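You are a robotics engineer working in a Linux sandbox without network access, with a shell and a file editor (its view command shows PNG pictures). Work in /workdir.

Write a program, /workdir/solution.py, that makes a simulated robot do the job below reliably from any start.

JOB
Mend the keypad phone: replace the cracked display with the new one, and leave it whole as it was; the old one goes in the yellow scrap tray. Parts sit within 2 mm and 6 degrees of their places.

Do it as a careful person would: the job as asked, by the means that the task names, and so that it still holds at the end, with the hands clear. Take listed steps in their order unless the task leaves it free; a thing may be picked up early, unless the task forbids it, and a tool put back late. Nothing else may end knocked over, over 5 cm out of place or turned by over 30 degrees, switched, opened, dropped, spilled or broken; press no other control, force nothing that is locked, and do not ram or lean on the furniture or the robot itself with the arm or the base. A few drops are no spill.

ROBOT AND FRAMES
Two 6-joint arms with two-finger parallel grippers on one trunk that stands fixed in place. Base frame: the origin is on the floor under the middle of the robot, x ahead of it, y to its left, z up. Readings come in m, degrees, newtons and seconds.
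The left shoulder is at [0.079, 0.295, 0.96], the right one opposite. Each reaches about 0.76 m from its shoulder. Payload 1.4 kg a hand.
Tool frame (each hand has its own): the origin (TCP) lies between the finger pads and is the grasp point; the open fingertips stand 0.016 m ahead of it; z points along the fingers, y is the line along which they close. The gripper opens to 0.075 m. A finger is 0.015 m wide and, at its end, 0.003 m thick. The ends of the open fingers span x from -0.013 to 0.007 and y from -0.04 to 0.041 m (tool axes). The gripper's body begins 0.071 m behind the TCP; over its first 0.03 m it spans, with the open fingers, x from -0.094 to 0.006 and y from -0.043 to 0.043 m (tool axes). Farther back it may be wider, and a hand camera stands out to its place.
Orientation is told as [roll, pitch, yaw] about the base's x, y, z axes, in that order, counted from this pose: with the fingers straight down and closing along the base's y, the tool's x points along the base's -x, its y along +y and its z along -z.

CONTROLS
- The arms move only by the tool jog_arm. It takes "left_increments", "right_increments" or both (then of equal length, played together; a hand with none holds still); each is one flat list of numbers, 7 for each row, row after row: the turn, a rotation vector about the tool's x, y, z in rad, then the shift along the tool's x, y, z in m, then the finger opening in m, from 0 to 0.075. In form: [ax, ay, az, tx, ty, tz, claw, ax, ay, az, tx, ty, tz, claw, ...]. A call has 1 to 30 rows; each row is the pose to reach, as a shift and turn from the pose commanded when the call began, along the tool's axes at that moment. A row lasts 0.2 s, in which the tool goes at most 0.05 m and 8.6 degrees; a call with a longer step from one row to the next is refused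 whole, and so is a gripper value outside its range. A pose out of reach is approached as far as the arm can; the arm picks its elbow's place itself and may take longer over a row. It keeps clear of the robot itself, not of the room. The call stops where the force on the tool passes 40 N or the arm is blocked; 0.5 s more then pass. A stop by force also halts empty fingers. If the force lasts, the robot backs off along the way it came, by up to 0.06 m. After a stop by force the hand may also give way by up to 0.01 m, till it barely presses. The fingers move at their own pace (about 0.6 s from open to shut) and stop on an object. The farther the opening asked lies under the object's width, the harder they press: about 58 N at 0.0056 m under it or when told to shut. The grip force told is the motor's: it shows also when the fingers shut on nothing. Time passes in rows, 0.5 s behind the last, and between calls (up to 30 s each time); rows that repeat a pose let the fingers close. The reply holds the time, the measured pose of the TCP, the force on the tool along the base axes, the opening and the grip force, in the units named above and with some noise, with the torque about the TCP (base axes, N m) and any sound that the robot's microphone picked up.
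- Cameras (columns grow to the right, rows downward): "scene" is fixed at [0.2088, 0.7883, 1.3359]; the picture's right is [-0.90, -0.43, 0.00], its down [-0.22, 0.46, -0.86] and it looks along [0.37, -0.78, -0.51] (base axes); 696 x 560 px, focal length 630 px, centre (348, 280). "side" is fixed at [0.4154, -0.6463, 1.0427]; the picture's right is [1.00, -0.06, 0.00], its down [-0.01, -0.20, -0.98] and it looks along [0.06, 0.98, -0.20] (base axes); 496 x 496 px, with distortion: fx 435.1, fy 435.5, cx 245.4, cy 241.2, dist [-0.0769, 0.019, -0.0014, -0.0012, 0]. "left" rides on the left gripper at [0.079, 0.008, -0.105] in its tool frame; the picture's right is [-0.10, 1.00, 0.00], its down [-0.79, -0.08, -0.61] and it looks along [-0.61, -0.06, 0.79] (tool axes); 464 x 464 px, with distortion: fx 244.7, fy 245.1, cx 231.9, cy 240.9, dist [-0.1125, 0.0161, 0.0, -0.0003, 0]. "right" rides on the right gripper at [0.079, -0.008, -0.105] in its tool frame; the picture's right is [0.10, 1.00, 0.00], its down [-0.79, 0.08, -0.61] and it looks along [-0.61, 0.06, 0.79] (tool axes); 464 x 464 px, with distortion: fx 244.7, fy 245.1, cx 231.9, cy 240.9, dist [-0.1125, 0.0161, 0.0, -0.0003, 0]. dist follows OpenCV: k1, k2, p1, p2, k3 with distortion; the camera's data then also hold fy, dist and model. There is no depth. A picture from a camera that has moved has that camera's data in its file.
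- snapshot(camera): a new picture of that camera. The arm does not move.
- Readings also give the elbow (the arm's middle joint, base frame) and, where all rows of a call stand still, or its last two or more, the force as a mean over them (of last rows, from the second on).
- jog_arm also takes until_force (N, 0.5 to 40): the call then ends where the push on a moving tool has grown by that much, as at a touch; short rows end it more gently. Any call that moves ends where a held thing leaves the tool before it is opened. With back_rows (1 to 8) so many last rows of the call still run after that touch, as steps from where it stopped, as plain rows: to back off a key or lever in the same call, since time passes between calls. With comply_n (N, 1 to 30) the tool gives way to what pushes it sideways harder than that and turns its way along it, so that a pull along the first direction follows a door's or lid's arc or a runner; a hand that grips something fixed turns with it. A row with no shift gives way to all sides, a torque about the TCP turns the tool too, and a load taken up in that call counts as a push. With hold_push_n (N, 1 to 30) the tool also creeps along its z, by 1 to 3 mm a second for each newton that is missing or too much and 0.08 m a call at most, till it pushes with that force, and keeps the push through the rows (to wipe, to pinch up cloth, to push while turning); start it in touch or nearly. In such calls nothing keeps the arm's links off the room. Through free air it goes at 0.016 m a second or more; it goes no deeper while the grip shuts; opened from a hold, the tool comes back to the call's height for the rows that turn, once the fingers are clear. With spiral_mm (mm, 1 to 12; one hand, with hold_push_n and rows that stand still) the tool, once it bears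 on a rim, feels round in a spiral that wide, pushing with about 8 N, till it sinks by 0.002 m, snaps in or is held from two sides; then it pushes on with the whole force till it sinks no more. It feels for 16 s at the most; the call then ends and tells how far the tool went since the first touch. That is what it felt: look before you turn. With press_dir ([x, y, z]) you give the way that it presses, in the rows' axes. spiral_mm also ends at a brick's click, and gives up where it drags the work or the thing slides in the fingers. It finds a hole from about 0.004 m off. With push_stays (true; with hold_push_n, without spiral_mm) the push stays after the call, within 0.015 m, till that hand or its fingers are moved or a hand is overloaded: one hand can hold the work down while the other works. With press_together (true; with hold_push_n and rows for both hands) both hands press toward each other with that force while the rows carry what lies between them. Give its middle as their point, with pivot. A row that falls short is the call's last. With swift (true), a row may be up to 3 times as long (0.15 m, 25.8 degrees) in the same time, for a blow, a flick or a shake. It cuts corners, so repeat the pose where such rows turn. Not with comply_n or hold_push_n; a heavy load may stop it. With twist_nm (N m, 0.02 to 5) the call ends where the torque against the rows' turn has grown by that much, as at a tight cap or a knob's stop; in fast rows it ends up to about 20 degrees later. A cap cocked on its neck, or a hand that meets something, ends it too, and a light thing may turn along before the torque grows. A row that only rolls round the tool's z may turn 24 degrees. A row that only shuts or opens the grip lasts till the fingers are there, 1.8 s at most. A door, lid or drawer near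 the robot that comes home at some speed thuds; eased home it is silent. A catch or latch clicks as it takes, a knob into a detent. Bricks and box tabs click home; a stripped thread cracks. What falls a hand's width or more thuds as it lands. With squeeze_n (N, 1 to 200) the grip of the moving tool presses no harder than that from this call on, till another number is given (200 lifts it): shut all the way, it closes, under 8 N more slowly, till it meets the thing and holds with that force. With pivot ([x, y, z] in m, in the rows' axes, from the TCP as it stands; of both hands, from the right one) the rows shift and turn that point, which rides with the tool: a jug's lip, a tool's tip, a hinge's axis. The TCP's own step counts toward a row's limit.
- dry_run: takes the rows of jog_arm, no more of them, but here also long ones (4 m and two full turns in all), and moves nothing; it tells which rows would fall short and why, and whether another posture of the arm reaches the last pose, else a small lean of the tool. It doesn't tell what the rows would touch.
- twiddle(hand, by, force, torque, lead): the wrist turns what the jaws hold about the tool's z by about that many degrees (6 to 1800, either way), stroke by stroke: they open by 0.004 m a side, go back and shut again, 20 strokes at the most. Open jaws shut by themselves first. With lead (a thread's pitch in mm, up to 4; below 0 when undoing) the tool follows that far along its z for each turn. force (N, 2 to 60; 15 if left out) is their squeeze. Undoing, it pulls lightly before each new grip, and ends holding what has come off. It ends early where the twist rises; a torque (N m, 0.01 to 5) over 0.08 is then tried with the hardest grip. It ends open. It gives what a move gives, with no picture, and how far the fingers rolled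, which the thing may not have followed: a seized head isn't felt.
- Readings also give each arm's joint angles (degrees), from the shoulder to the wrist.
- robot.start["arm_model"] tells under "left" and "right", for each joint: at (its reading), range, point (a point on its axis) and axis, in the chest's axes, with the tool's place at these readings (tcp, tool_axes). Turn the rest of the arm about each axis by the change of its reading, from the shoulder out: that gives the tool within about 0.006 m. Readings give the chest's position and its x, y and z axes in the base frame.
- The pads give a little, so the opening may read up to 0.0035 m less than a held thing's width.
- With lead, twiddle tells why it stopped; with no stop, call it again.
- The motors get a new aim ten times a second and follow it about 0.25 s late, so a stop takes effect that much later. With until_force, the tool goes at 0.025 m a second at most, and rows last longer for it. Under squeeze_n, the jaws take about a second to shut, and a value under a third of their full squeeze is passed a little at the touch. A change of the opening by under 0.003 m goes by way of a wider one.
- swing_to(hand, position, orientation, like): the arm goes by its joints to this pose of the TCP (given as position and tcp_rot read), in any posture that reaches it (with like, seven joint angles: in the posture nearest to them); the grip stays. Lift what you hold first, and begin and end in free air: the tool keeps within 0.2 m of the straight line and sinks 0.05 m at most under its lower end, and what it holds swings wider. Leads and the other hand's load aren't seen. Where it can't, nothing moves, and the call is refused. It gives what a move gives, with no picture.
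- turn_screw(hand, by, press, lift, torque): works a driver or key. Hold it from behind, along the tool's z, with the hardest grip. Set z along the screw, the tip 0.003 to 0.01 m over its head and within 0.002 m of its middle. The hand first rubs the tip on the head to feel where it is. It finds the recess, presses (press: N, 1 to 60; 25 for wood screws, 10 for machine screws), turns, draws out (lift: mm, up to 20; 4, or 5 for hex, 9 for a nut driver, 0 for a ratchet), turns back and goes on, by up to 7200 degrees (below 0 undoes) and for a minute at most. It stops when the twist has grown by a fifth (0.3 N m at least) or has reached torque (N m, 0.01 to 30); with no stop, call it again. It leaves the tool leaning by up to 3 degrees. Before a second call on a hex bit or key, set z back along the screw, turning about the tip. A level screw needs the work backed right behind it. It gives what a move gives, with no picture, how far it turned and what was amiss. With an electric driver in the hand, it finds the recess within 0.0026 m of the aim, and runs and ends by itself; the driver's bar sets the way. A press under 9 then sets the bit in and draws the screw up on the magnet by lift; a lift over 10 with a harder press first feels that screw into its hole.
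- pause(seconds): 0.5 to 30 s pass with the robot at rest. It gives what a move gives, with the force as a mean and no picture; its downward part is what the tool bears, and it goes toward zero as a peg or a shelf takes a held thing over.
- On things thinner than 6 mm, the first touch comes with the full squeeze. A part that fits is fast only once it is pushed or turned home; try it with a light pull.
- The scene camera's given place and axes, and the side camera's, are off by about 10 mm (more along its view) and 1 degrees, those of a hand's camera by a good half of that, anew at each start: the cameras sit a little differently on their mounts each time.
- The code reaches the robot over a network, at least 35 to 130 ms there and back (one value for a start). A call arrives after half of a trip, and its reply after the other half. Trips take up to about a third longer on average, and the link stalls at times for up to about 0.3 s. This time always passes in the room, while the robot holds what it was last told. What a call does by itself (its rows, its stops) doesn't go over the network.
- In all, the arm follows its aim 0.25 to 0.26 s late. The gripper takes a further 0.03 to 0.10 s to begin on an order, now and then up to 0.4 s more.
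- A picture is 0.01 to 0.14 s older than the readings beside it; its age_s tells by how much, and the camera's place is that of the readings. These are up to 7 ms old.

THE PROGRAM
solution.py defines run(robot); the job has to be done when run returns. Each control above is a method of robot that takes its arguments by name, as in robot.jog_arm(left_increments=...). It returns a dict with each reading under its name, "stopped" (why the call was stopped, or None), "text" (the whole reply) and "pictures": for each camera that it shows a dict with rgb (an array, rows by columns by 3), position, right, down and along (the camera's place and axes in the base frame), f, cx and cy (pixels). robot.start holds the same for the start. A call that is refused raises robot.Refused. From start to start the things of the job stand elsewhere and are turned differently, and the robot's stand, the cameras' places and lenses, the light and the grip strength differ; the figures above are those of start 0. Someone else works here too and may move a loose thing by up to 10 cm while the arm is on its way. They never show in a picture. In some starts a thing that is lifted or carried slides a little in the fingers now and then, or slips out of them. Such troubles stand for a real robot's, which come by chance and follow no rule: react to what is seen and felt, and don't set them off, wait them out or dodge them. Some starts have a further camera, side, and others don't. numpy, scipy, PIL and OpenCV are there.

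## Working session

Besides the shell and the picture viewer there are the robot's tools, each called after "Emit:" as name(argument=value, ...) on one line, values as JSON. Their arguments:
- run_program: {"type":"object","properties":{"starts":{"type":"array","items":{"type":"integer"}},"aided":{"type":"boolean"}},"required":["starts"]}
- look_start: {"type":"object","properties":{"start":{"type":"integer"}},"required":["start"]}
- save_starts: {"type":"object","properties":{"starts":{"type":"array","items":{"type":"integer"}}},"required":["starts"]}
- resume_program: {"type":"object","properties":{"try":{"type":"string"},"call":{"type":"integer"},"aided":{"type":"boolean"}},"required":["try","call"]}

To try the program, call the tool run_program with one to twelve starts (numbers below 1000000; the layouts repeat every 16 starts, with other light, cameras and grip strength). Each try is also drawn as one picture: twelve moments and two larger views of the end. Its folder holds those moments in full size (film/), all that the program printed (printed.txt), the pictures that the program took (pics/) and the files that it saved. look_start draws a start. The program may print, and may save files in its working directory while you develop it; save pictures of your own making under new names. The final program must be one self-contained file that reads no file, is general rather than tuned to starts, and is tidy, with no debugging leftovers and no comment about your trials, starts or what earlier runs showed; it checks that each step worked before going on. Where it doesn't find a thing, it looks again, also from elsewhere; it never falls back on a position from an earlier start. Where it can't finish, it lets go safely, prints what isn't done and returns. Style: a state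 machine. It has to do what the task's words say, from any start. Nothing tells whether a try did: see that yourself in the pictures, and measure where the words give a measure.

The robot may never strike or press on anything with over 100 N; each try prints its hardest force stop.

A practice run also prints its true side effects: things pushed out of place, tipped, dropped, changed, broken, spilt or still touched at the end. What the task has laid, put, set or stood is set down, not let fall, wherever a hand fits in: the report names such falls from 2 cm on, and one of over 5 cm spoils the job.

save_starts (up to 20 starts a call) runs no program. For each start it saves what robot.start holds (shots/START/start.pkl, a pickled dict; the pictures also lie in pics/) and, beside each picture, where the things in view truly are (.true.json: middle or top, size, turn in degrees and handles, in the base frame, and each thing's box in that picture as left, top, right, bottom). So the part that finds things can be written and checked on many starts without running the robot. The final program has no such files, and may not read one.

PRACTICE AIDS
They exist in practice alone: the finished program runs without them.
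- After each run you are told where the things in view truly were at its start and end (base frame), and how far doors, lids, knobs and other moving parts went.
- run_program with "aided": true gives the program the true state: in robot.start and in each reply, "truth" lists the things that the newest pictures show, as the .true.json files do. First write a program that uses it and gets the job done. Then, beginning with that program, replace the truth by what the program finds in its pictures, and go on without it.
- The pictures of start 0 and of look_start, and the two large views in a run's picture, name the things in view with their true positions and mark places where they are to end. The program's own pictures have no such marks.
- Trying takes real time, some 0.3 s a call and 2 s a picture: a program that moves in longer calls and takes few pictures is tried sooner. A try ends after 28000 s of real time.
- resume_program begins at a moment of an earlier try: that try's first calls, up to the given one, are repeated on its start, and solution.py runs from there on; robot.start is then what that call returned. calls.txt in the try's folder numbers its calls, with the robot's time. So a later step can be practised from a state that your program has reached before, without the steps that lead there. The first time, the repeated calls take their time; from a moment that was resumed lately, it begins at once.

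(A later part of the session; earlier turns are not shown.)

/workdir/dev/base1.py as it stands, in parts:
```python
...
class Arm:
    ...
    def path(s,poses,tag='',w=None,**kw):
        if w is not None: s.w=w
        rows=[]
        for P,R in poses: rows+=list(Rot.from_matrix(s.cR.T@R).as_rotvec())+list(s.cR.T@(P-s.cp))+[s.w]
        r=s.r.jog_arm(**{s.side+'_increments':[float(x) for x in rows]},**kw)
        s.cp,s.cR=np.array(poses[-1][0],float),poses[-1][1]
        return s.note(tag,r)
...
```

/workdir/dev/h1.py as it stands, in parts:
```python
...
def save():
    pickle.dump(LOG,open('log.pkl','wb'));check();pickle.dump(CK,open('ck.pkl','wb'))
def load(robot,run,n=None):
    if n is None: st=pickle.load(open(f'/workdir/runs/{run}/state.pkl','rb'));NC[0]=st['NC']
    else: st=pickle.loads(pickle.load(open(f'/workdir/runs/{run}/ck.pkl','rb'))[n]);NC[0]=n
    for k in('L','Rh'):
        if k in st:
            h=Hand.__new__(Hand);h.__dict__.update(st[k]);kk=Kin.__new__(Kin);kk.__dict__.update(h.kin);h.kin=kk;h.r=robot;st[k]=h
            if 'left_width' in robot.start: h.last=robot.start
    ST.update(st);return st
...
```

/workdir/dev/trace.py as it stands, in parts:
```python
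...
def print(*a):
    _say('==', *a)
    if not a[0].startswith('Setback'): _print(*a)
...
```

View /workdir/runs/059_start304/film.png

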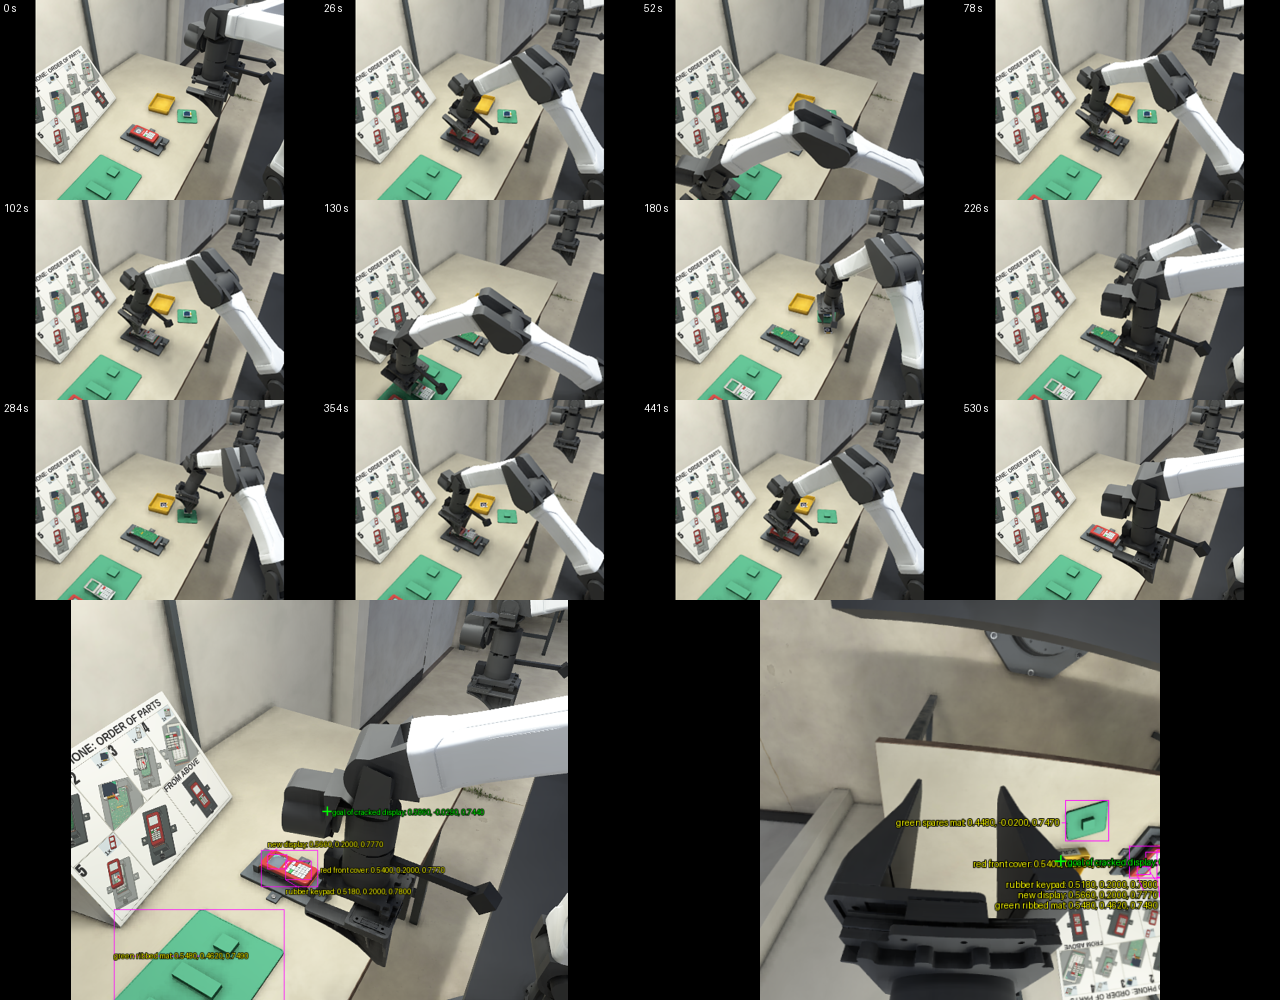

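```bash
cd /workdir && sed -n 805,862p solution.py; sed -n 975,1000p solution.py; sed -n 1028,1058p solution.py; sed -n 1138,1407p solution.py
```

```text
def grip_pose(hold, tilt=0, turn=0):
    """The hand's pose in the part's frame, with the fingers tilted forward."""
    return pose(hold.x, 0, hold.depth + 6.7 * abs(np.sin(np.radians(tilt))), hold.turn + turn, -tilt)


# ---------------------------------------------------------------- the job

Step = namedtuple('Step', 'part fixture')
Choice = namedtuple('Choice', 'tilt hand grip')

HIGH, LOW = 63, 48  # heights of the fingertips on their way: over the phone, and elsewhere
TILTS = (0, 4, 8, 12, 16, 20, 24, 28, -10, -20, -30)
PUSHES = (6, 9, 12)  # rising forces with which a part is pushed home
MOST_TRIES = 18  # for each step
MOST_RETURNS = 3  # to an earlier step


class Job:
    """The state machine. Each state is a method that returns the next state, or None at the end."""

    def __init__(self, robot):
        self.link = Link(robot)
        self.hands = [Hand(self.link, 'left'), Hand(self.link, 'right')]
        self.hand = self.hands[0]
        self.vice = Fixture('phone', CLOSED_PHONE, (RED, 40, 1500, 11000))
        self.mat = Fixture('ribbed mat', RIBBED_MAT, (GREEN, 2, 12000, 60000))
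        self.spares = Fixture('spares mat', SPARES_MAT, (GREEN, 2, 2500, 11000), share=.7)
        self.tray = Fixture('scrap tray', TRAY, (YELLOW, 14, 3000, 24000), share=.65)
        self.fixtures = [self.vice, self.mat, self.spares, self.tray]
        self.cover = Part('cover', [COVER], COVER_HOLDS, pose(0, 0, 33), 45, 11)
        self.frame = Part('display frame', [FRAME, BARE_FRAME], FRAME_HOLDS, pose(0, 0, 35), 35, 6)
        self.keypad = Part('keypad', [KEYPAD], KEYPAD_HOLDS, self.frame.seat @ POCKET, 25, 5, catches=0)
        self.old = Part('cracked display', [OLD_DISPLAY, DISPLAY_BACK], OLD_HOLDS, pose(26, 0, 35), 25, 4)
        self.new = Part('new display', [NEW_DISPLAY, DISPLAY_BACK], NEW_HOLDS, pose(26, 0, 35), 25, 4)
        self.parts = [self.cover, self.keypad, self.frame, self.old, self.new]
        self.steps = [Step(self.cover, self.mat), Step(self.frame, self.mat), Step(self.old, self.tray),
                      Step(self.new, self.vice), Step(self.frame, self.vice), Step(self.cover, self.vice)]
        self.tries = self.returns = 0
        self.misses = []  # the holds that failed on the part where it lies now
        self.excess = 0.0  # by how much the fingertips have proved to reach deeper there than they seem to
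        self.grip = None  # the hand's planned pose in the frame of the part
        self.margins = MARGINS  # those that are good enough for putting the part down
        self.stopover = None  # a free place beside a fixture, where one grip cannot do the whole way

    def run(self):
        state = self.survey
        while state:
            try:
                state = state()
            except (Setback, self.link.robot.Refused) as setback:
                print(f'Setback: {setback}.')
                self.tries += 1
                state = None if state == self.finish else self.recover if self.tries < MOST_TRIES else self.finish
        for step in self.steps:
            print(f'Not done: the {step.part.name} is not put in its place on the {step.fixture.name}.')

    @property
        """Whether the part would rest on something, and short of the leaflet with its pictures of the parts."""
        gap = self.gap(apply(frame, grid(*self.part.shape.size[:2] - 8)))
        return -6 - self.part.shape.size[2] < gap < 6 and frame[0, 3] < self.extent()[1] + 20

    def seat_error(self):
        return untwist(inv(self.vice.pose @ self.part.seat) @ self.part.pose)

    def grip_error(self):
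        return (inv(self.part.pose) @ self.hand.pose - self.grip)[:3, 3]

    def caught(self):
        """Whether the part's catch, if it has one, was heard to take, and all that popped to take again."""
        return self.link.snaps >= self.link.pops + self.part.catches

    def arrived(self):
        """Whether the part lies where this step wants it. In the phone, no catch may have popped on its way in."""
        fixture, place = self.steps[0].fixture, self.part.pose
        if fixture is self.vice:
            return self.caught() and not self.link.pops and (np.abs(self.seat_error()) < (2, 2, 3.5, 4, 4, 4)).all()
        if fixture is self.mat:
            return any(apart(place, perch) < 15 for perch in self.perches())
        inside = np.abs((inv(fixture.pose) @ place)[:2, 3]) < fixture.shape.size[:2] / 2 - 15
        return inside.all() and place[2, 3] < 15

    # ---- moving

        if hand is not self.hand:
            self.withdraw()
            self.hand = hand

    def sink_to_grip(self):
        """Bring the fingertips down to their planned height, in steps short enough not to pass it."""
        for _ in range(4):
            if self.grip_error()[2] > .7:
                self.hand.nudge(-.65 * self.grip_error()[2] * self.part.pose[:3, 2])

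    def release(self):
        """Note that the hand no longer bears its part, which then settles level."""
        part, self.hand.holding = self.hand.holding, None
        lowest = apply(part.pose, part.shape.corners)[:, 2].min()
        part.put(self.nearest_fixture(part.pose), pose(*part.pose[:2, 3], lowest, yaw_of(part.pose)))

    def back_off(self, opening):
        """Loosen the fingers, take the push off them, loosen them further and rise."""
        hand = self.hand
        overhead = self.above(hand.pose)
        hand.grip(opening)
        hand.anchor_aim()
        hand.grip(np.clip(hand.width + np.copysign(14, opening - self.part.hold.width), 0, 75))
        hand.move(overhead, 5)

    def let_go(self):
        """Open while the hand still pushes, since the least pull may undo a catch."""
        self.release()
        self.back_off(self.part.hold.leaving)

    # ---- planning
    # ---- states

    def survey(self):
        pictures = self.link.robot.start['pictures']
        views = [hand.view(pictures[hand.side]) for hand in self.hands]
        views += [View(pictures[name], self.link.gains[name]) for name in self.link.fixed_cameras]
        for hand in self.hands:
            hand.anchor_aim()
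        self.hand = self.hands[1]
        self.use(self.hands[0])
        missing = [f for f in self.fixtures if not self.spot(views, f)]
        for view in self.wide_views() if missing else ():
            missing = [f for f in missing if not self.spot([view], f)]
            if not missing:
                break
        if missing:
            print('Not found:', ', '.join(f.name for f in missing))
            return self.finish
        self.vice.shape = VICE
        for part in (self.cover, self.frame, self.old):
            part.fasten(self.vice)
        square = pose(*self.spares.pose[:2, 3], 14, (yaw_of(self.spares.pose) + 45) % 90 - 45)
        self.new.put(self.spares, square)
        return self.plan

    def plan(self):
        part = self.part
        self.tries += 1
        if self.tries > MOST_TRIES:
            return self.finish
        if part is self.new and part.shape is DISPLAY_BACK:
            print(f'The {part.name} lies face down.')
            return self.finish
        holds = part.holds[:1] if part.fast else sorted(part.holds, key=self.drawback)
        for hold, (rank, margin) in product(holds, enumerate(MARGINS)):
            way = self.choose_way(hold, margin)
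            if way:
                (_, hand, grip), place = way
                part.hold, self.grip, self.margins = hold, raised(grip, self.excess), MARGINS[:rank + 2]
                self.stop_at(place)
                self.use(hand)
                return self.approach
        print(f'No hand reaches the {part.name} and its place.')
        return self.finish

    def approach(self):
        hand, part = self.hand, self.part
        expected = part.pose
        hand.anchor_aim()
        hand.opening = part.hold.coming
        self.travel(raised(self.above(expected @ self.grip), 8))
        view, _ = self.look(widely=True)
        if not self.see_part(view, LYING, 25, 10, heights(0, 5, -5)):
            return self.search
        if part.shape is FRAME and not bears_keypad(view, part.pose):
            return self.fetch_keypad
        moved = untwist(inv(expected) @ part.pose)
        if norm(moved[:3]) > 30 or norm(moved[3:]) > 12:
            return self.plan
        return self.grasp if self.workable(hand, part.pose @ self.grip, self.margins[-1]) else self.plan

    def grasp(self):
        hand, part, hold = self.hand, self.part, self.part.hold
        self.misses.append(hold)
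        for height in (12, 1.5):
            hand.creep(part.pose @ raised(self.grip, height))
            if not self.see_part(self.look()[0]):
                return self.search
        if (np.abs(self.grip_error()) > (5, max(3.5, abs(hold.coming - hold.width) / 2 - 1), 7)).any():
            return self.plan
        self.sink_to_grip()
        if hold.least >= 0:
            hand.relax()
            if self.grip_error()[2] > 1.6:
                self.sink_to_grip()
        hand.grip(hold.asked, part.squeeze)
        if abs(hand.width - hold.width) < (1 if hold is part.holds[0] else 2.5):
            view, _ = self.look()
            if ((self.see_part(view, PINCHED) or self.see_part(view, FALLEN))
                    and hold.least < hold.depth + self.grip_error()[2] < hold.most):
                self.misses, self.excess = [], 0.0
                return self.lift
        elif hand.width > hold.width + 3 and hold is part.holds[0]:
            self.excess = min(2.0, self.excess + np.clip(hold.depth + self.grip_error()[2] - 1, 0, 1))
        self.back_off(hold.coming)
        return self.plan

    def lift(self):
        """Draw the part straight up, out of its catches if it has any."""
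        hand, part = self.hand, self.part
        start, stride = hand.pose, 2 if part.fast else 3
        part.put(hand, part.pose)
        hand.holding = part
        hand.move(raised(start, 24), stride)
        for _ in range(4):
            if hand.pose[2, 3] > start[2, 3] + 10:
                return self.reckon
            hand.nudge((0, 0, 10))
        self.let_go()
        return self.plan

    def reckon(self):
        """If more catches have popped than snapped, the part beneath has come loose and must be seated anew."""
        beneath = {self.cover: self.frame, self.keypad: self.frame, self.frame: self.new}.get(self.part)
        if beneath and self.steps[0].fixture is self.vice and self.link.pops > self.link.snaps:
            if self.returns < MOST_RETURNS:
                self.steps[:0] = [Step(self.part, self.mat), Step(beneath, self.vice)]
                self.returns, self.stopover = self.returns + 1, None
            else:
                print(f'Not sure that all is fast under the {self.part.name}.')
        self.link.snaps = self.link.pops = 0
        return self.carry

    def carry(self):
        hand, part, fixture = self.hand, self.part, self.steps[0].fixture
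        for _ in range(4):
            goal = self.goal()
            if goal is None:
                break
            self.travel(self.above(goal @ inv(part.offset)))
            view, found = self.look(widely=True)
            if self.stopover:
                self.see_neighbours(view, found)
                if self.goal() is None or not (self.goal()[2, 3] > 5 or self.has_room(self.goal())):
                    break
                return self.set_down
            if found is not fixture:
                if not any(self.spot([view], fixture) for view in chain([view], self.wide_views())):
                    break
            elif self.goal() is not None and apart(self.goal(), part.pose) < 20:
                return self.seat if fixture is self.vice else self.set_down
        return self.divert

    def divert(self):
        """Choose a stopover for the held part, since its way is barred."""
        self.tries += 1
        held = [Choice(0, self.hand, inv(self.part.offset))]
        for margin in MARGINS if self.tries < MOST_TRIES else ():
            way = self.choose_stopover(held, margin)
            if way:
                self.stop_at(way[1])
                return self.carry
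        return self.finish

    def set_down(self):
        """Lower the part and let go. From so low the parts may hide the mat, but the tray must show."""
        hand, part = self.hand, self.part
        scrapping = self.steps[0].fixture is self.tray and not self.stopover
        for height in (12, 0):
            goal = self.goal()
            if goal is None:
                raise Setback(f'the place for the {part.name} is out of reach')
            hand.creep(raised(goal, height) @ inv(part.offset))
            if height:
                _, found = self.look()
                if scrapping and found is not self.tray:
                    raise Setback(f'the {self.tray.name} is not where it was')
        hand.touch_down()
        self.let_go()
        return self.inspect

    def seat(self):
        """Bring the part just over its seat, square and centred."""
        hand, part = self.hand, self.part
        lead = np.zeros(2)
        for _ in range(5):
            hand.creep(self.vice.pose @ part.seat @ pose(*lead, part.clear) @ inv(part.offset))
            found = self.look()[1]
            error = self.seat_error()
            if found is self.vice and norm(error[:2]) < 1.4 and abs(error[5]) < 1.5:
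                return self.push_home
            lead = np.clip(lead - .4 * error[:2], -2, 2)
            hand.move(raised(hand.pose, part.clear + 16 - error[2]), 4)
        raise Setback(f'the {part.name} does not line up with its seat')

    def push_home(self):
        """Push until the catch snaps. Where it does not, the fingertips may be in the way: grip anew."""
        hand, part = self.hand, self.part
        if self.seat_error()[2] > 5:
            hand.creep(self.vice.pose @ part.seat @ inv(part.offset))
        for force in PUSHES:
            hand.press(force, 2)
            if self.caught() or self.seat_error()[2] > 3:
                break
        if force > PUSHES[0]:
            hand.press(PUSHES[0])
        if not self.caught():
            self.look()
            if (np.abs(self.seat_error()) > (1.7, 1.7, 5, 5, 5, 2)).any():
                raise Setback(f'the {part.name} catches on its way down')
        self.let_go()
        return self.inspect

    def inspect(self):
        """Look at the part that was let go."""
        view, _ = self.look(widely=True)
        if not (self.see_part(view, LYING, 20, 15, heights(0, -5))
                or self.see_part(view, FALLEN, 40, 30, heights(0, -8))):
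            return self.search
        if self.steps[0] == (self.keypad, self.vice) and not bears_keypad(view, self.part.pose @ inv(POCKET)):
            return self.plan
        return self.judge

    def judge(self):
        """Take the part up again unless it is where it belongs."""
        if self.part.shape is BARE_FRAME and not self.keypad.base:
            return self.fetch_keypad
        return self.advance if self.arrived() else self.plan

    def fetch_keypad(self):
        """The keypad has left its pocket: park it, and put it back when the display frame is seated."""
        self.frame.shape = BARE_FRAME
        self.keypad.put(self.frame.base, self.frame.pose @ POCKET)
        self.steps.insert(self.steps.index(Step(self.frame, self.vice)) + 1, Step(self.keypad, self.vice))
        self.steps.insert(0, Step(self.keypad, self.mat))
        self.tries, self.stopover = 0, None
        return self.inspect

    def advance(self):
        part, fixture = self.steps.pop(0)
        if fixture is self.vice and part is self.keypad:
            self.keypad.base, self.frame.shape = None, FRAME
        elif fixture is self.vice:
            part.fasten(self.vice)
        self.tries = self.link.snaps = self.link.pops = 0
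        self.stopover = None
        return self.plan if self.steps else self.finish

    def recover(self):
        """After a setback: go on if the part is still held, now and then with a new grip, else look where it is."""
        if not self.part.base:
            return self.survey
        if self.hand.holding and self.hand.still_holds():
            return self.carry if self.tries % 4 else self.divert
        if self.hand.holding:
            self.release()
        if abs(self.hand.width - self.hand.opening) > 1:
            self.back_off(self.part.hold.coming)
        return self.search

    def search(self):
        """Look for the part from higher up, from several sides of the place where it was last."""
        part = self.part
        last = pose(*part.pose[:2, 3], 0, yaw_of(part.pose))
        for x, y in ((0, 0), (0, 90), (0, -90), (-90, 0), (80, 0)):
            centre = pose(x, y) @ last
            outlooks = [pose(centre[0, 3] - back, centre[1, 3], 90, 0, -tilt)
                        for back, tilt in ((0, 0), (20, 10), (40, 20), (80, 25), (140, 25))]
            choice = next(((h, o) for o in outlooks for h in (self.hand, *self.hands) if h.reaches(o)), None)
            if choice:
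                self.use(choice[0])
                self.travel(choice[1])
                self.hand.grip(75)
                if self.see_lost(self.look(widely=True)[0], centre):
                    return self.judge
        print(f'The {part.name} is not to be found.')
        return self.finish

    def finish(self):
        """Put down what is still held and take the hand away."""
        if self.hand.holding:
            with suppress(Setback):
                self.hand.touch_down()
            self.let_go()
        self.withdraw()
        return None


def run(robot):
    Job(robot).run()
```

```bash
cd /workdir && ls runs/059_start304/pics | grep png | tr '\n' ' '; python3 - <<'E'
from PIL import Image, ImageDraw
import glob,os
fs=sorted(glob.glob('runs/059_start304/pics/*left.png'))[-42:]
W=232
im=Image.new('RGB',(7*W,6*W))
for i,f in enumerate(fs):
    t=Image.open(f).convert('RGB').crop((82,100,382,400)).resize((W,W))
    ImageDraw.Draw(t).text((3,3),os.path.basename(f),fill=(255,0,255))
    im.paste(t,((i%7)*W,(i//7)*W))
im.save('/tmp/m304.png')
E
```

```text
000_left.png 000_right.png 000_scene.png 000_side.png 009_left.png 011_left.png 014_left.png 024_left.png 028_left.png 031_left.png 042_left.png 047_left.png 049_left.png 052_left.png 059_left.png 067_left.png 069_left.png 072_left.png 087_left.png 090_left.png 092_left.png 100_left.png 104_left.png 107_left.png 116_left.png 120_left.png 122_left.png 125_left.png 130_left.png 134_left.png 136_left.png 145_left.png 152_right.png 154_right.png 156_right.png 161_right.png 165_right.png 168_right.png 178_right.png 184_left.png 186_left.png 188_left.png 194_left.png 202_left.png 204_left.png 206_left.png 211_left.png 213_left.png 215_left.png 220_left.png 225_left.png 227_left.png 234_left.png 237_left.png 239_left.png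 241_left.png 249_left.png 256_left.png 258_left.png 261_left.png 270_left.png 274_left.png 277_left.png 283_left.png 289_left.png 293_left.png 295_left.png 297_left.png 302_left.png 305_left.png 308_left.png 311_left.png 318_left.png 321_left.png 324_left.png 326_left.png 332_left.png 336_left.png 338_left.png 344_left.png 349_left.png 352_left.png 354_left.png 357_left.png 361_left.png 364_left.png 366_left.png 372_left.png 378_left.png 382_left.png 384_left.png 386_left.png 390_left.png 393_left.png 395_left.png 403_left.png 
```

View /tmp/m304.png

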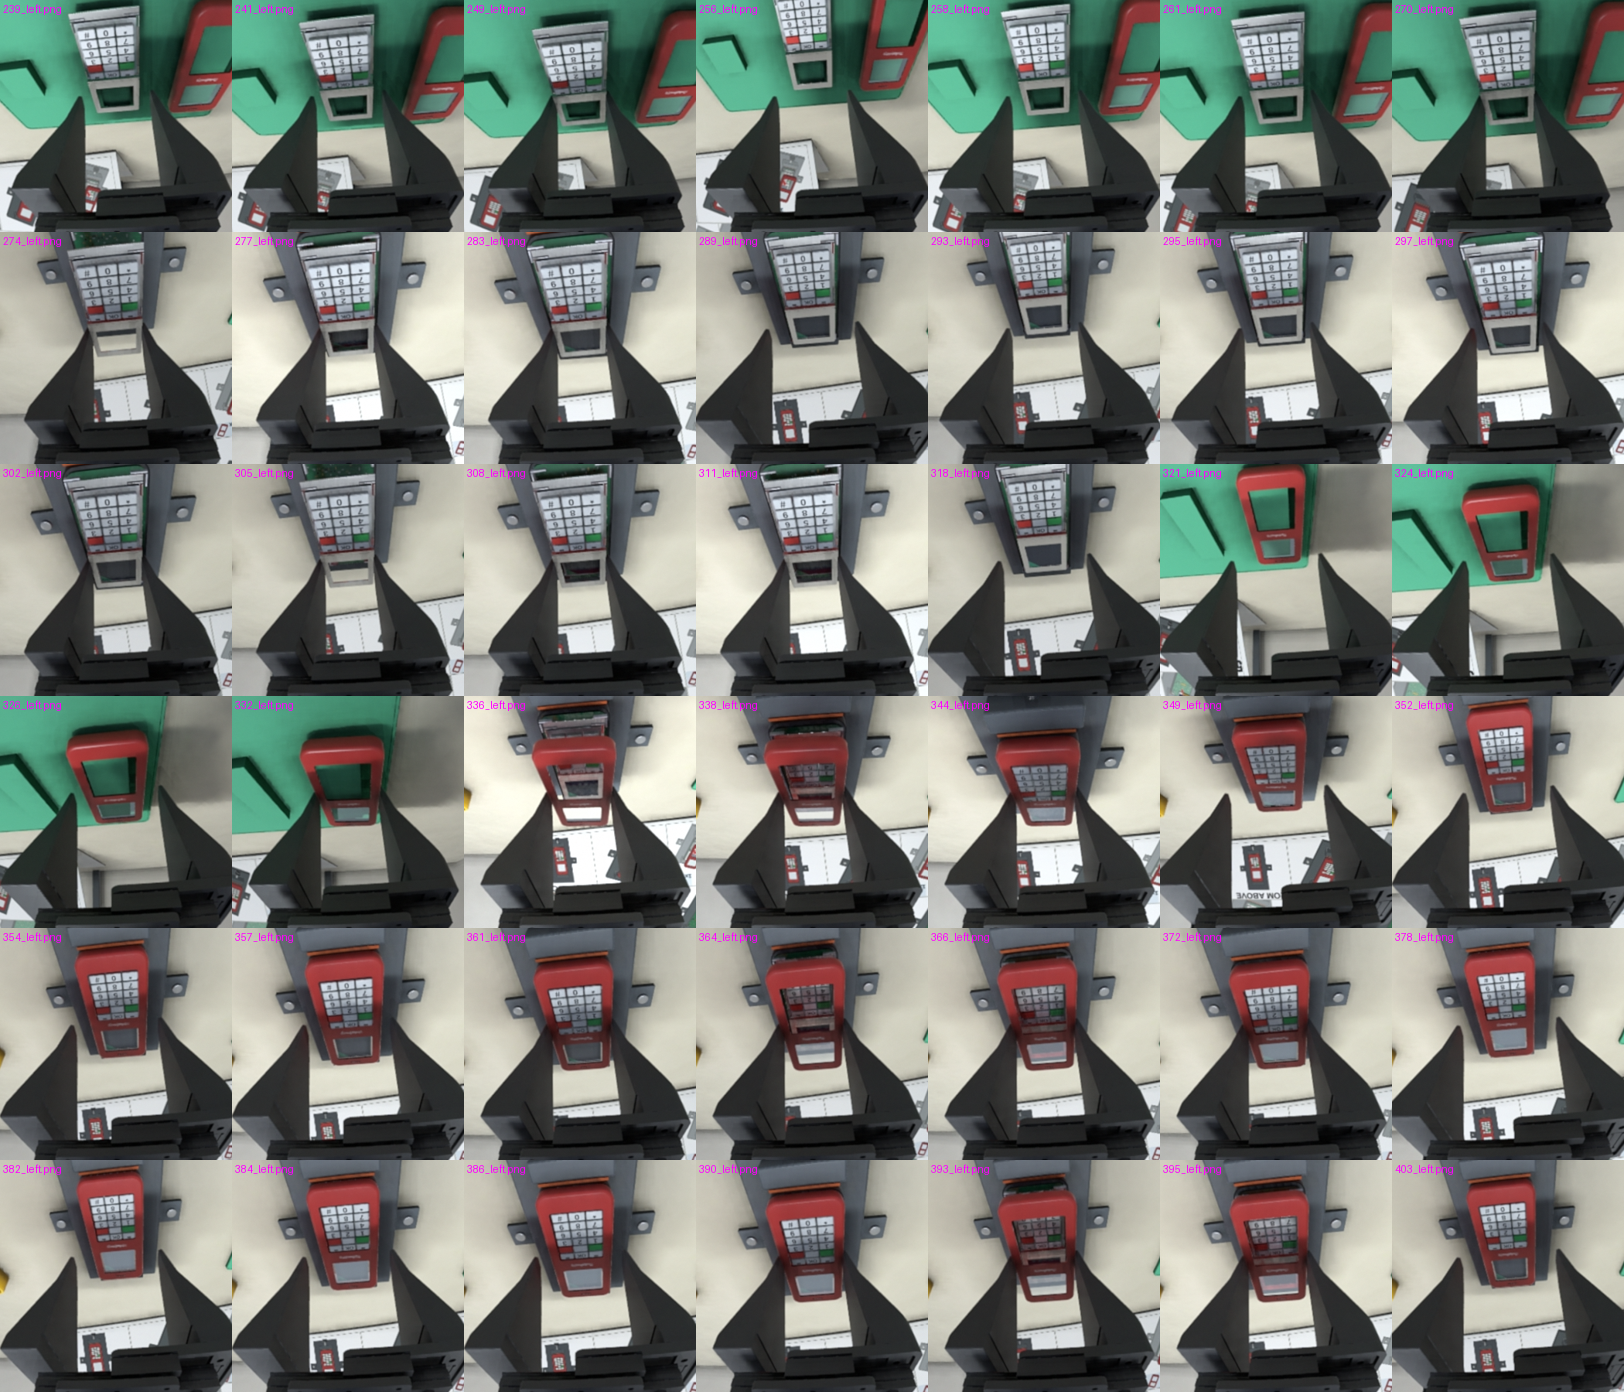

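```bash
cd /workdir && python3 - <<'E'
from PIL import Image, ImageDraw
import glob,os
for r in ('058_start284','058_start290','058_start293'):
    fs=[f for f in sorted(glob.glob(f'runs/{r}/pics/*.png')) if not os.path.basename(f).startswith('000')]
    W=140;C=11
    im=Image.new('RGB',(C*W,((len(fs)+C-1)//C)*W))
    for i,f in enumerate(fs):
        t=Image.open(f).convert('RGB').crop((62,50,402,390)).resize((W,W))
        ImageDraw.Draw(t).text((3,3),os.path.basename(f)[:5],fill=(255,0,255))
        im.paste(t,((i%C)*W,(i//C)*W))
    im.save(f'/tmp/m{r[-3:]}.png')
E
cmp solution.py runs/059_start305/solution.py && cmp solution.py runs/058_start282/solution.py && echo "same as tested"
```

```text
same as tested
```

View /tmp/m284.png

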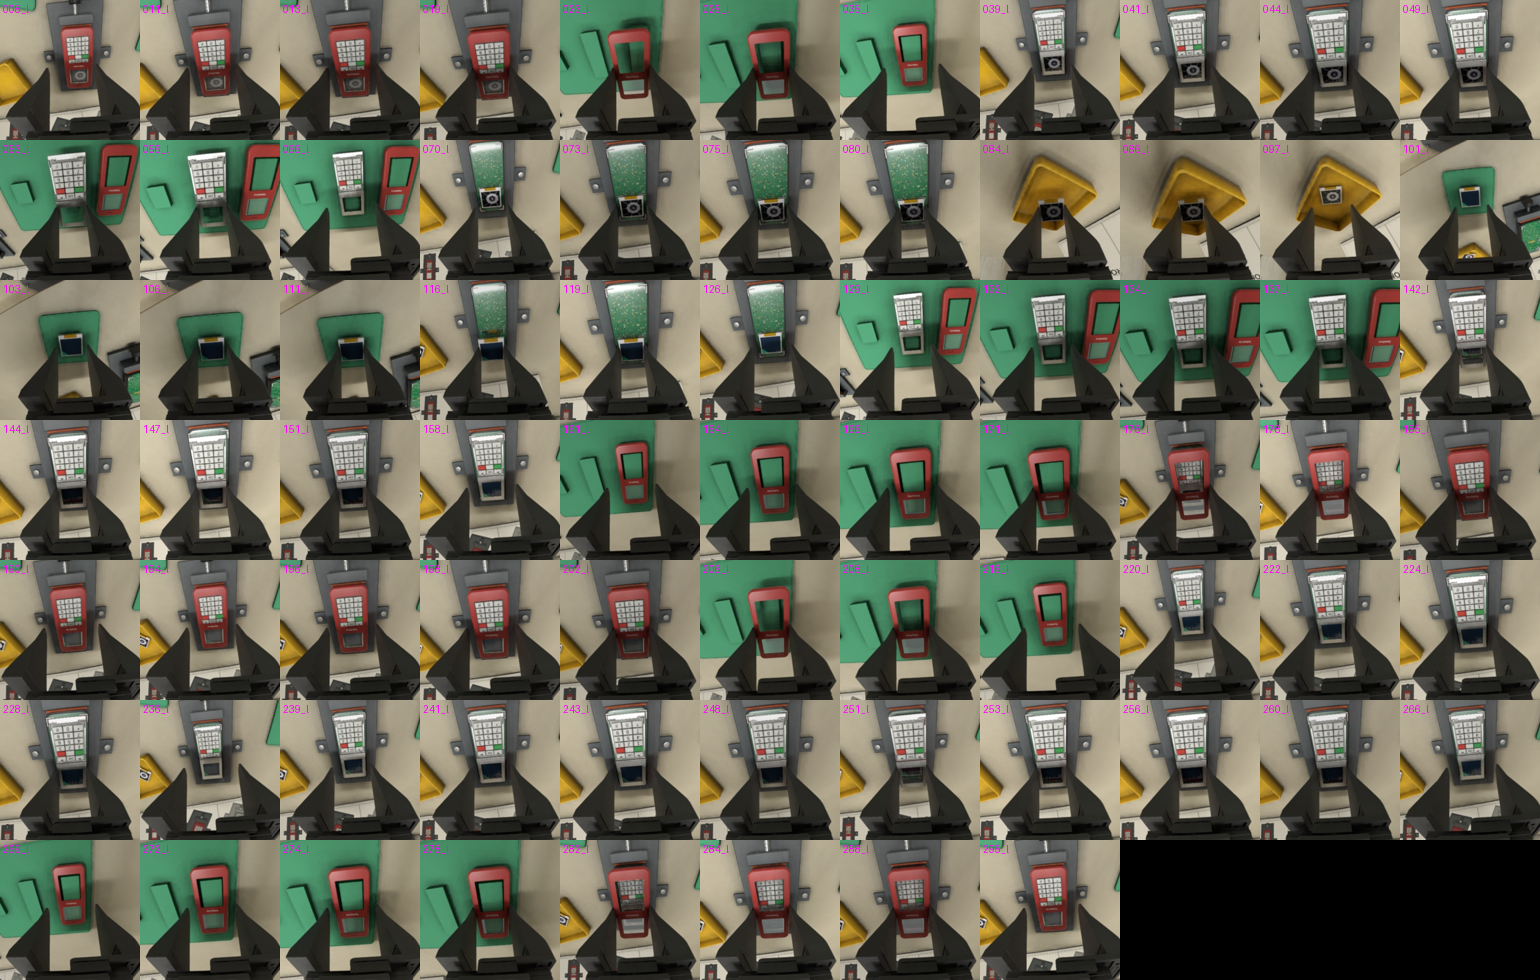

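View /tmp/m290.png

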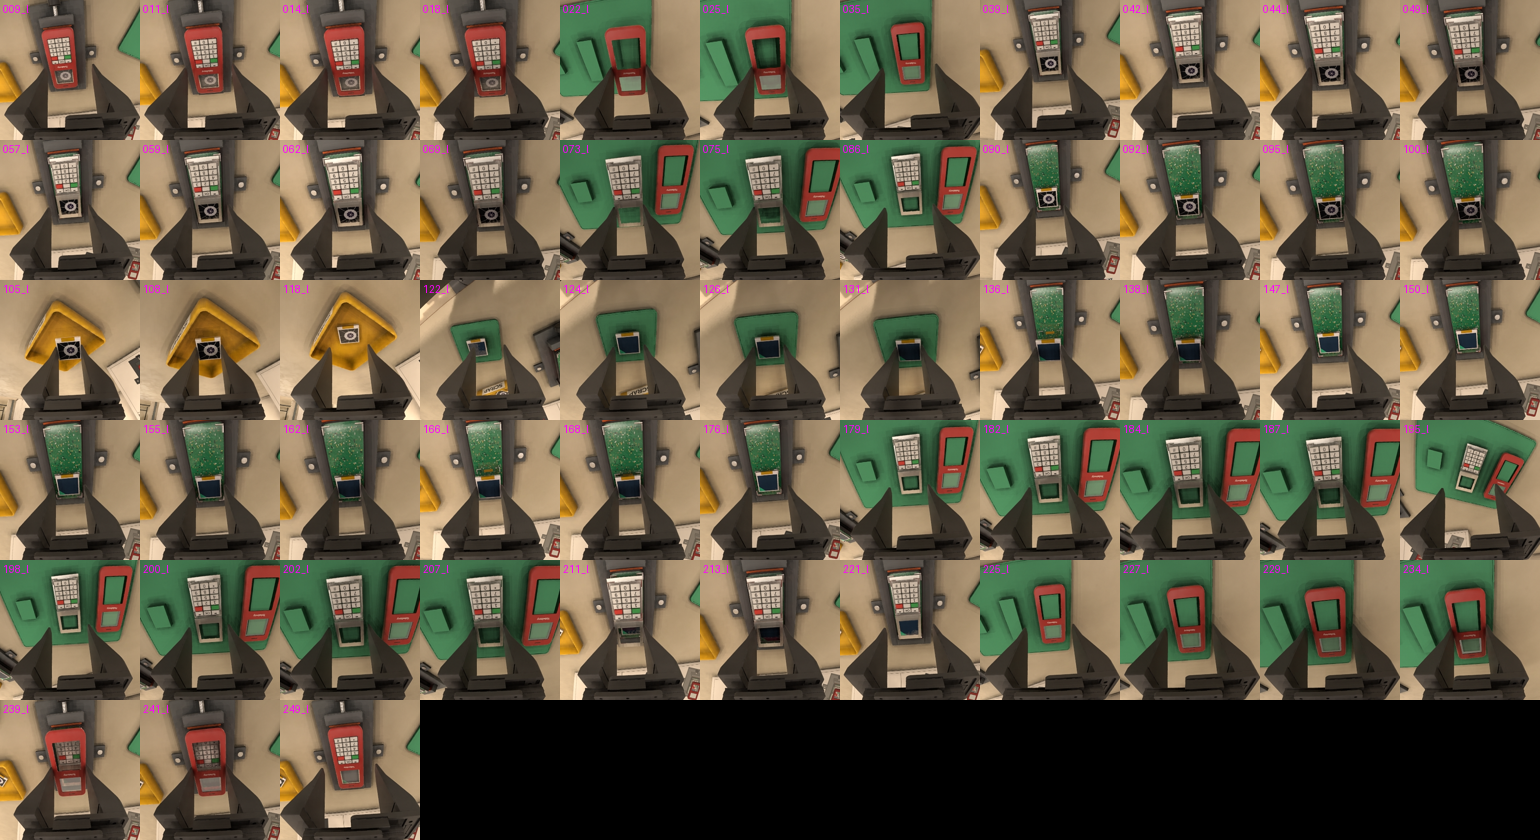

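View /tmp/m293.png

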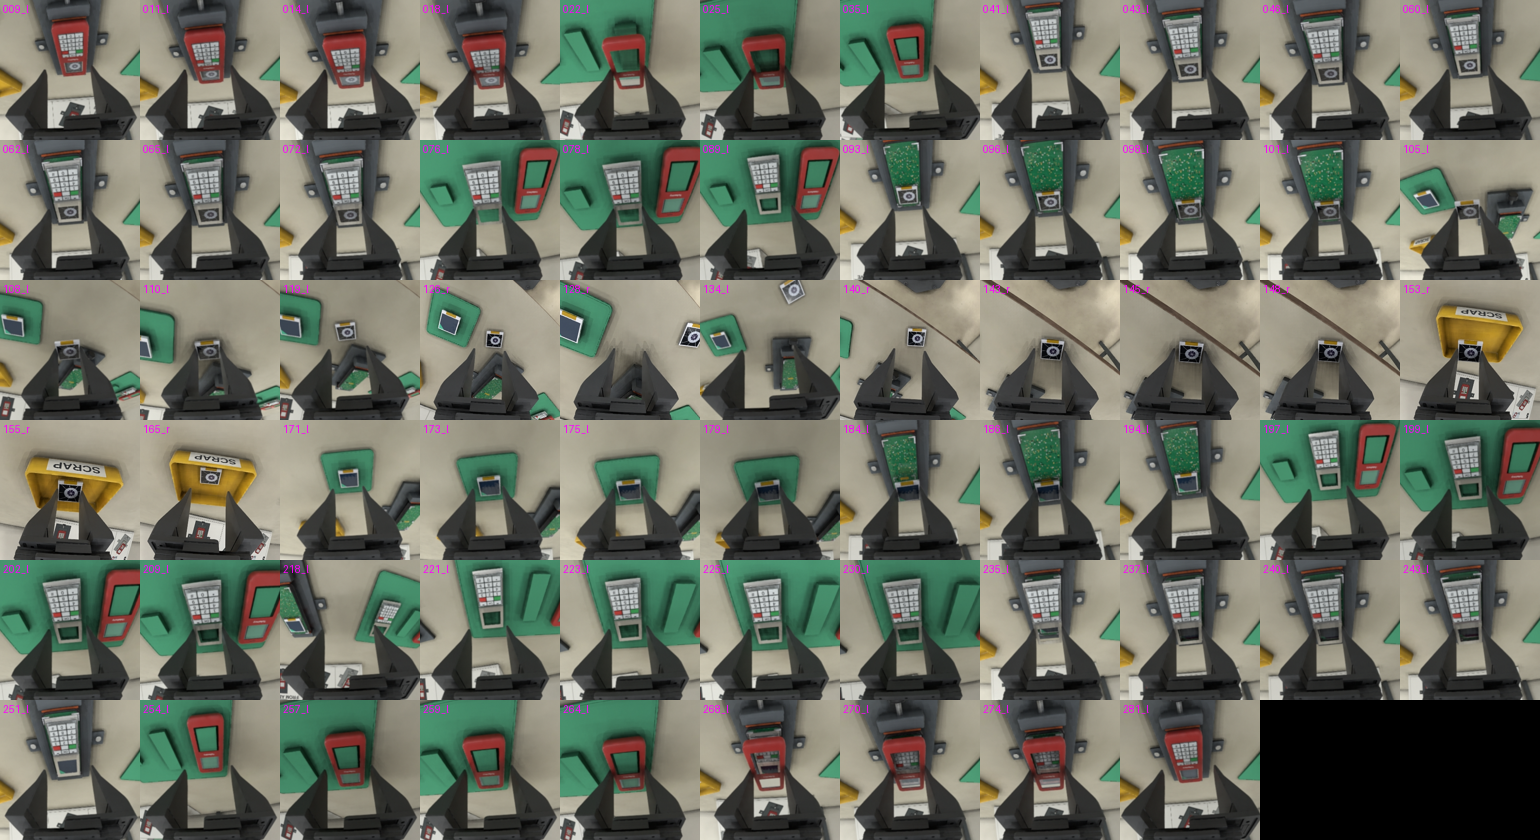

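```bash
cd /workdir && ls runs/058_start293/pics | grep -E "^1[1-4].*png" | tr '\n' ' '; sed -n 100,122p runs/058_start293/calls.txt | tr '\n' ';'; python3 - <<'E'
from PIL import Image, ImageDraw
import glob,os,json
fs=[f for f in sorted(glob.glob('runs/058_start293/pics/*.png')) if 120<int(os.path.basename(f)[:3])<136]
im=Image.new('RGB',(464*len(fs),464))
for i,f in enumerate(fs):
    t=Image.open(f).convert('RGB'); ImageDraw.Draw(t).text((3,3),os.path.basename(f),fill=(255,0,255)); im.paste(t,(464*i,0))
    print(f, json.load(open(f[:-4]+'.json')))
im.save('/tmp/x.png')
E
```

```text
110_left.png 119_left.png 126_right.png 128_right.png 134_left.png 140_right.png 143_right.png 145_right.png 148_right.png 100 160.6 s jog_arm;101 161.4 s swing_to;102 165.6 s jog_arm;103 165.7 s snapshot;104 169.8 s jog_arm;105 169.9 s snapshot;106 171.6 s jog_arm;107 176.0 s jog_arm;108 180.0 s jog_arm;109 181.2 s jog_arm;110 181.3 s snapshot;111 182.6 s jog_arm;112 186.7 s jog_arm;113 187.4 s swing_to;114 192.3 s jog_arm;115 192.3 s snapshot;116 196.6 s jog_arm;117 196.7 s snapshot;118 198.8 s jog_arm;119 198.9 s snapshot;120 200.0 s jog_arm;121 201.4 s jog_arm;122 201.5 s snapshot;runs/058_start293/pics/126_right.png {'position': [0.3024, -0.0137, 0.9332], 'right': [-0.5437, 0.8392, 0.008], 'down': [0.6657, 0.4256, 0.6129], 'along': [0.511, 0.3386, -0.79], 'f': 244.7, 'cx': 231.9, 'cy': 240.9, 'fy': 245.1, 'dist': [-0.1125, 0.0161, 0.0, -0.0003, 0], 'model': 'radial', 'age_s': 0.043}
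runs/058_start293/pics/128_right.png {'position': [0.3057, -0.0066, 0.8729], 'right': [-0.5592, 0.8288, 0.0195], 'down': [0.6408, 0.4172, 0.6444], 'along': [0.5259, 0.3728, -0.7644], 'f': 244.7, 'cx': 231.9, 'cy': 240.9, 'fy': 245.1, 'dist': [-0.1125, 0.0161, 0.0, -0.0003, 0], 'model': 'radial', 'age_s': 0.042}
runs/058_start293/pics/134_left.png {'position': [0.2955, 0.0501, 0.9474], 'right': [0.0927, 0.9957, -0.0057], 'down': [0.7901, -0.0701, 0.609], 'along': [0.606, -0.0609, -0.7932], 'f': 244.7, 'cx': 231.9, 'cy': 240.9, 'fy': 245.1, 'dist': [-0.1125, 0.0161, 0.0, -0.0003, 0], 'model': 'radial', 'age_s': 0.032}
```

View /tmp/x.png

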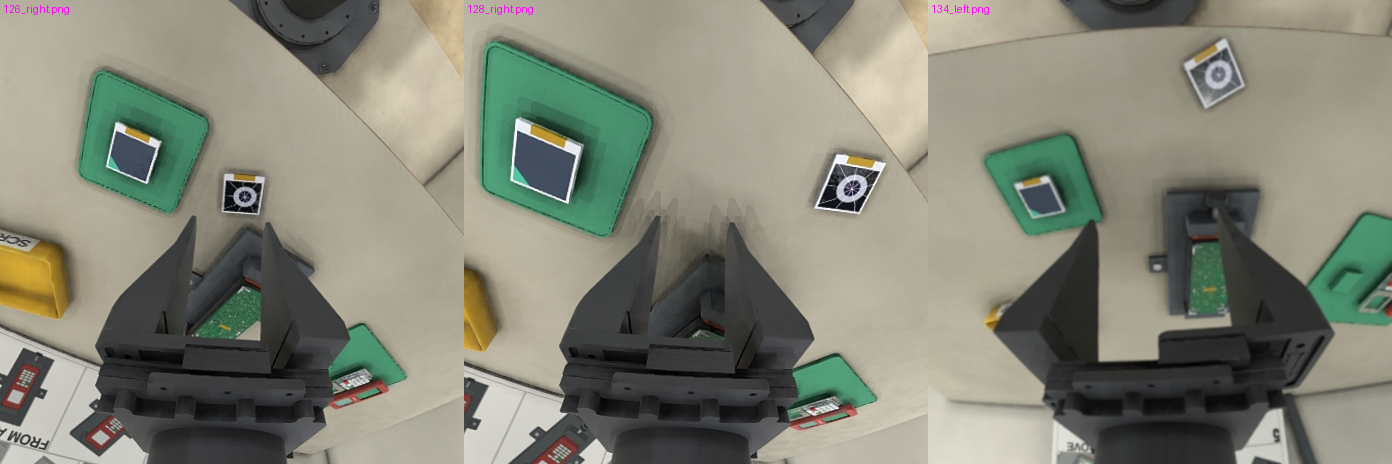

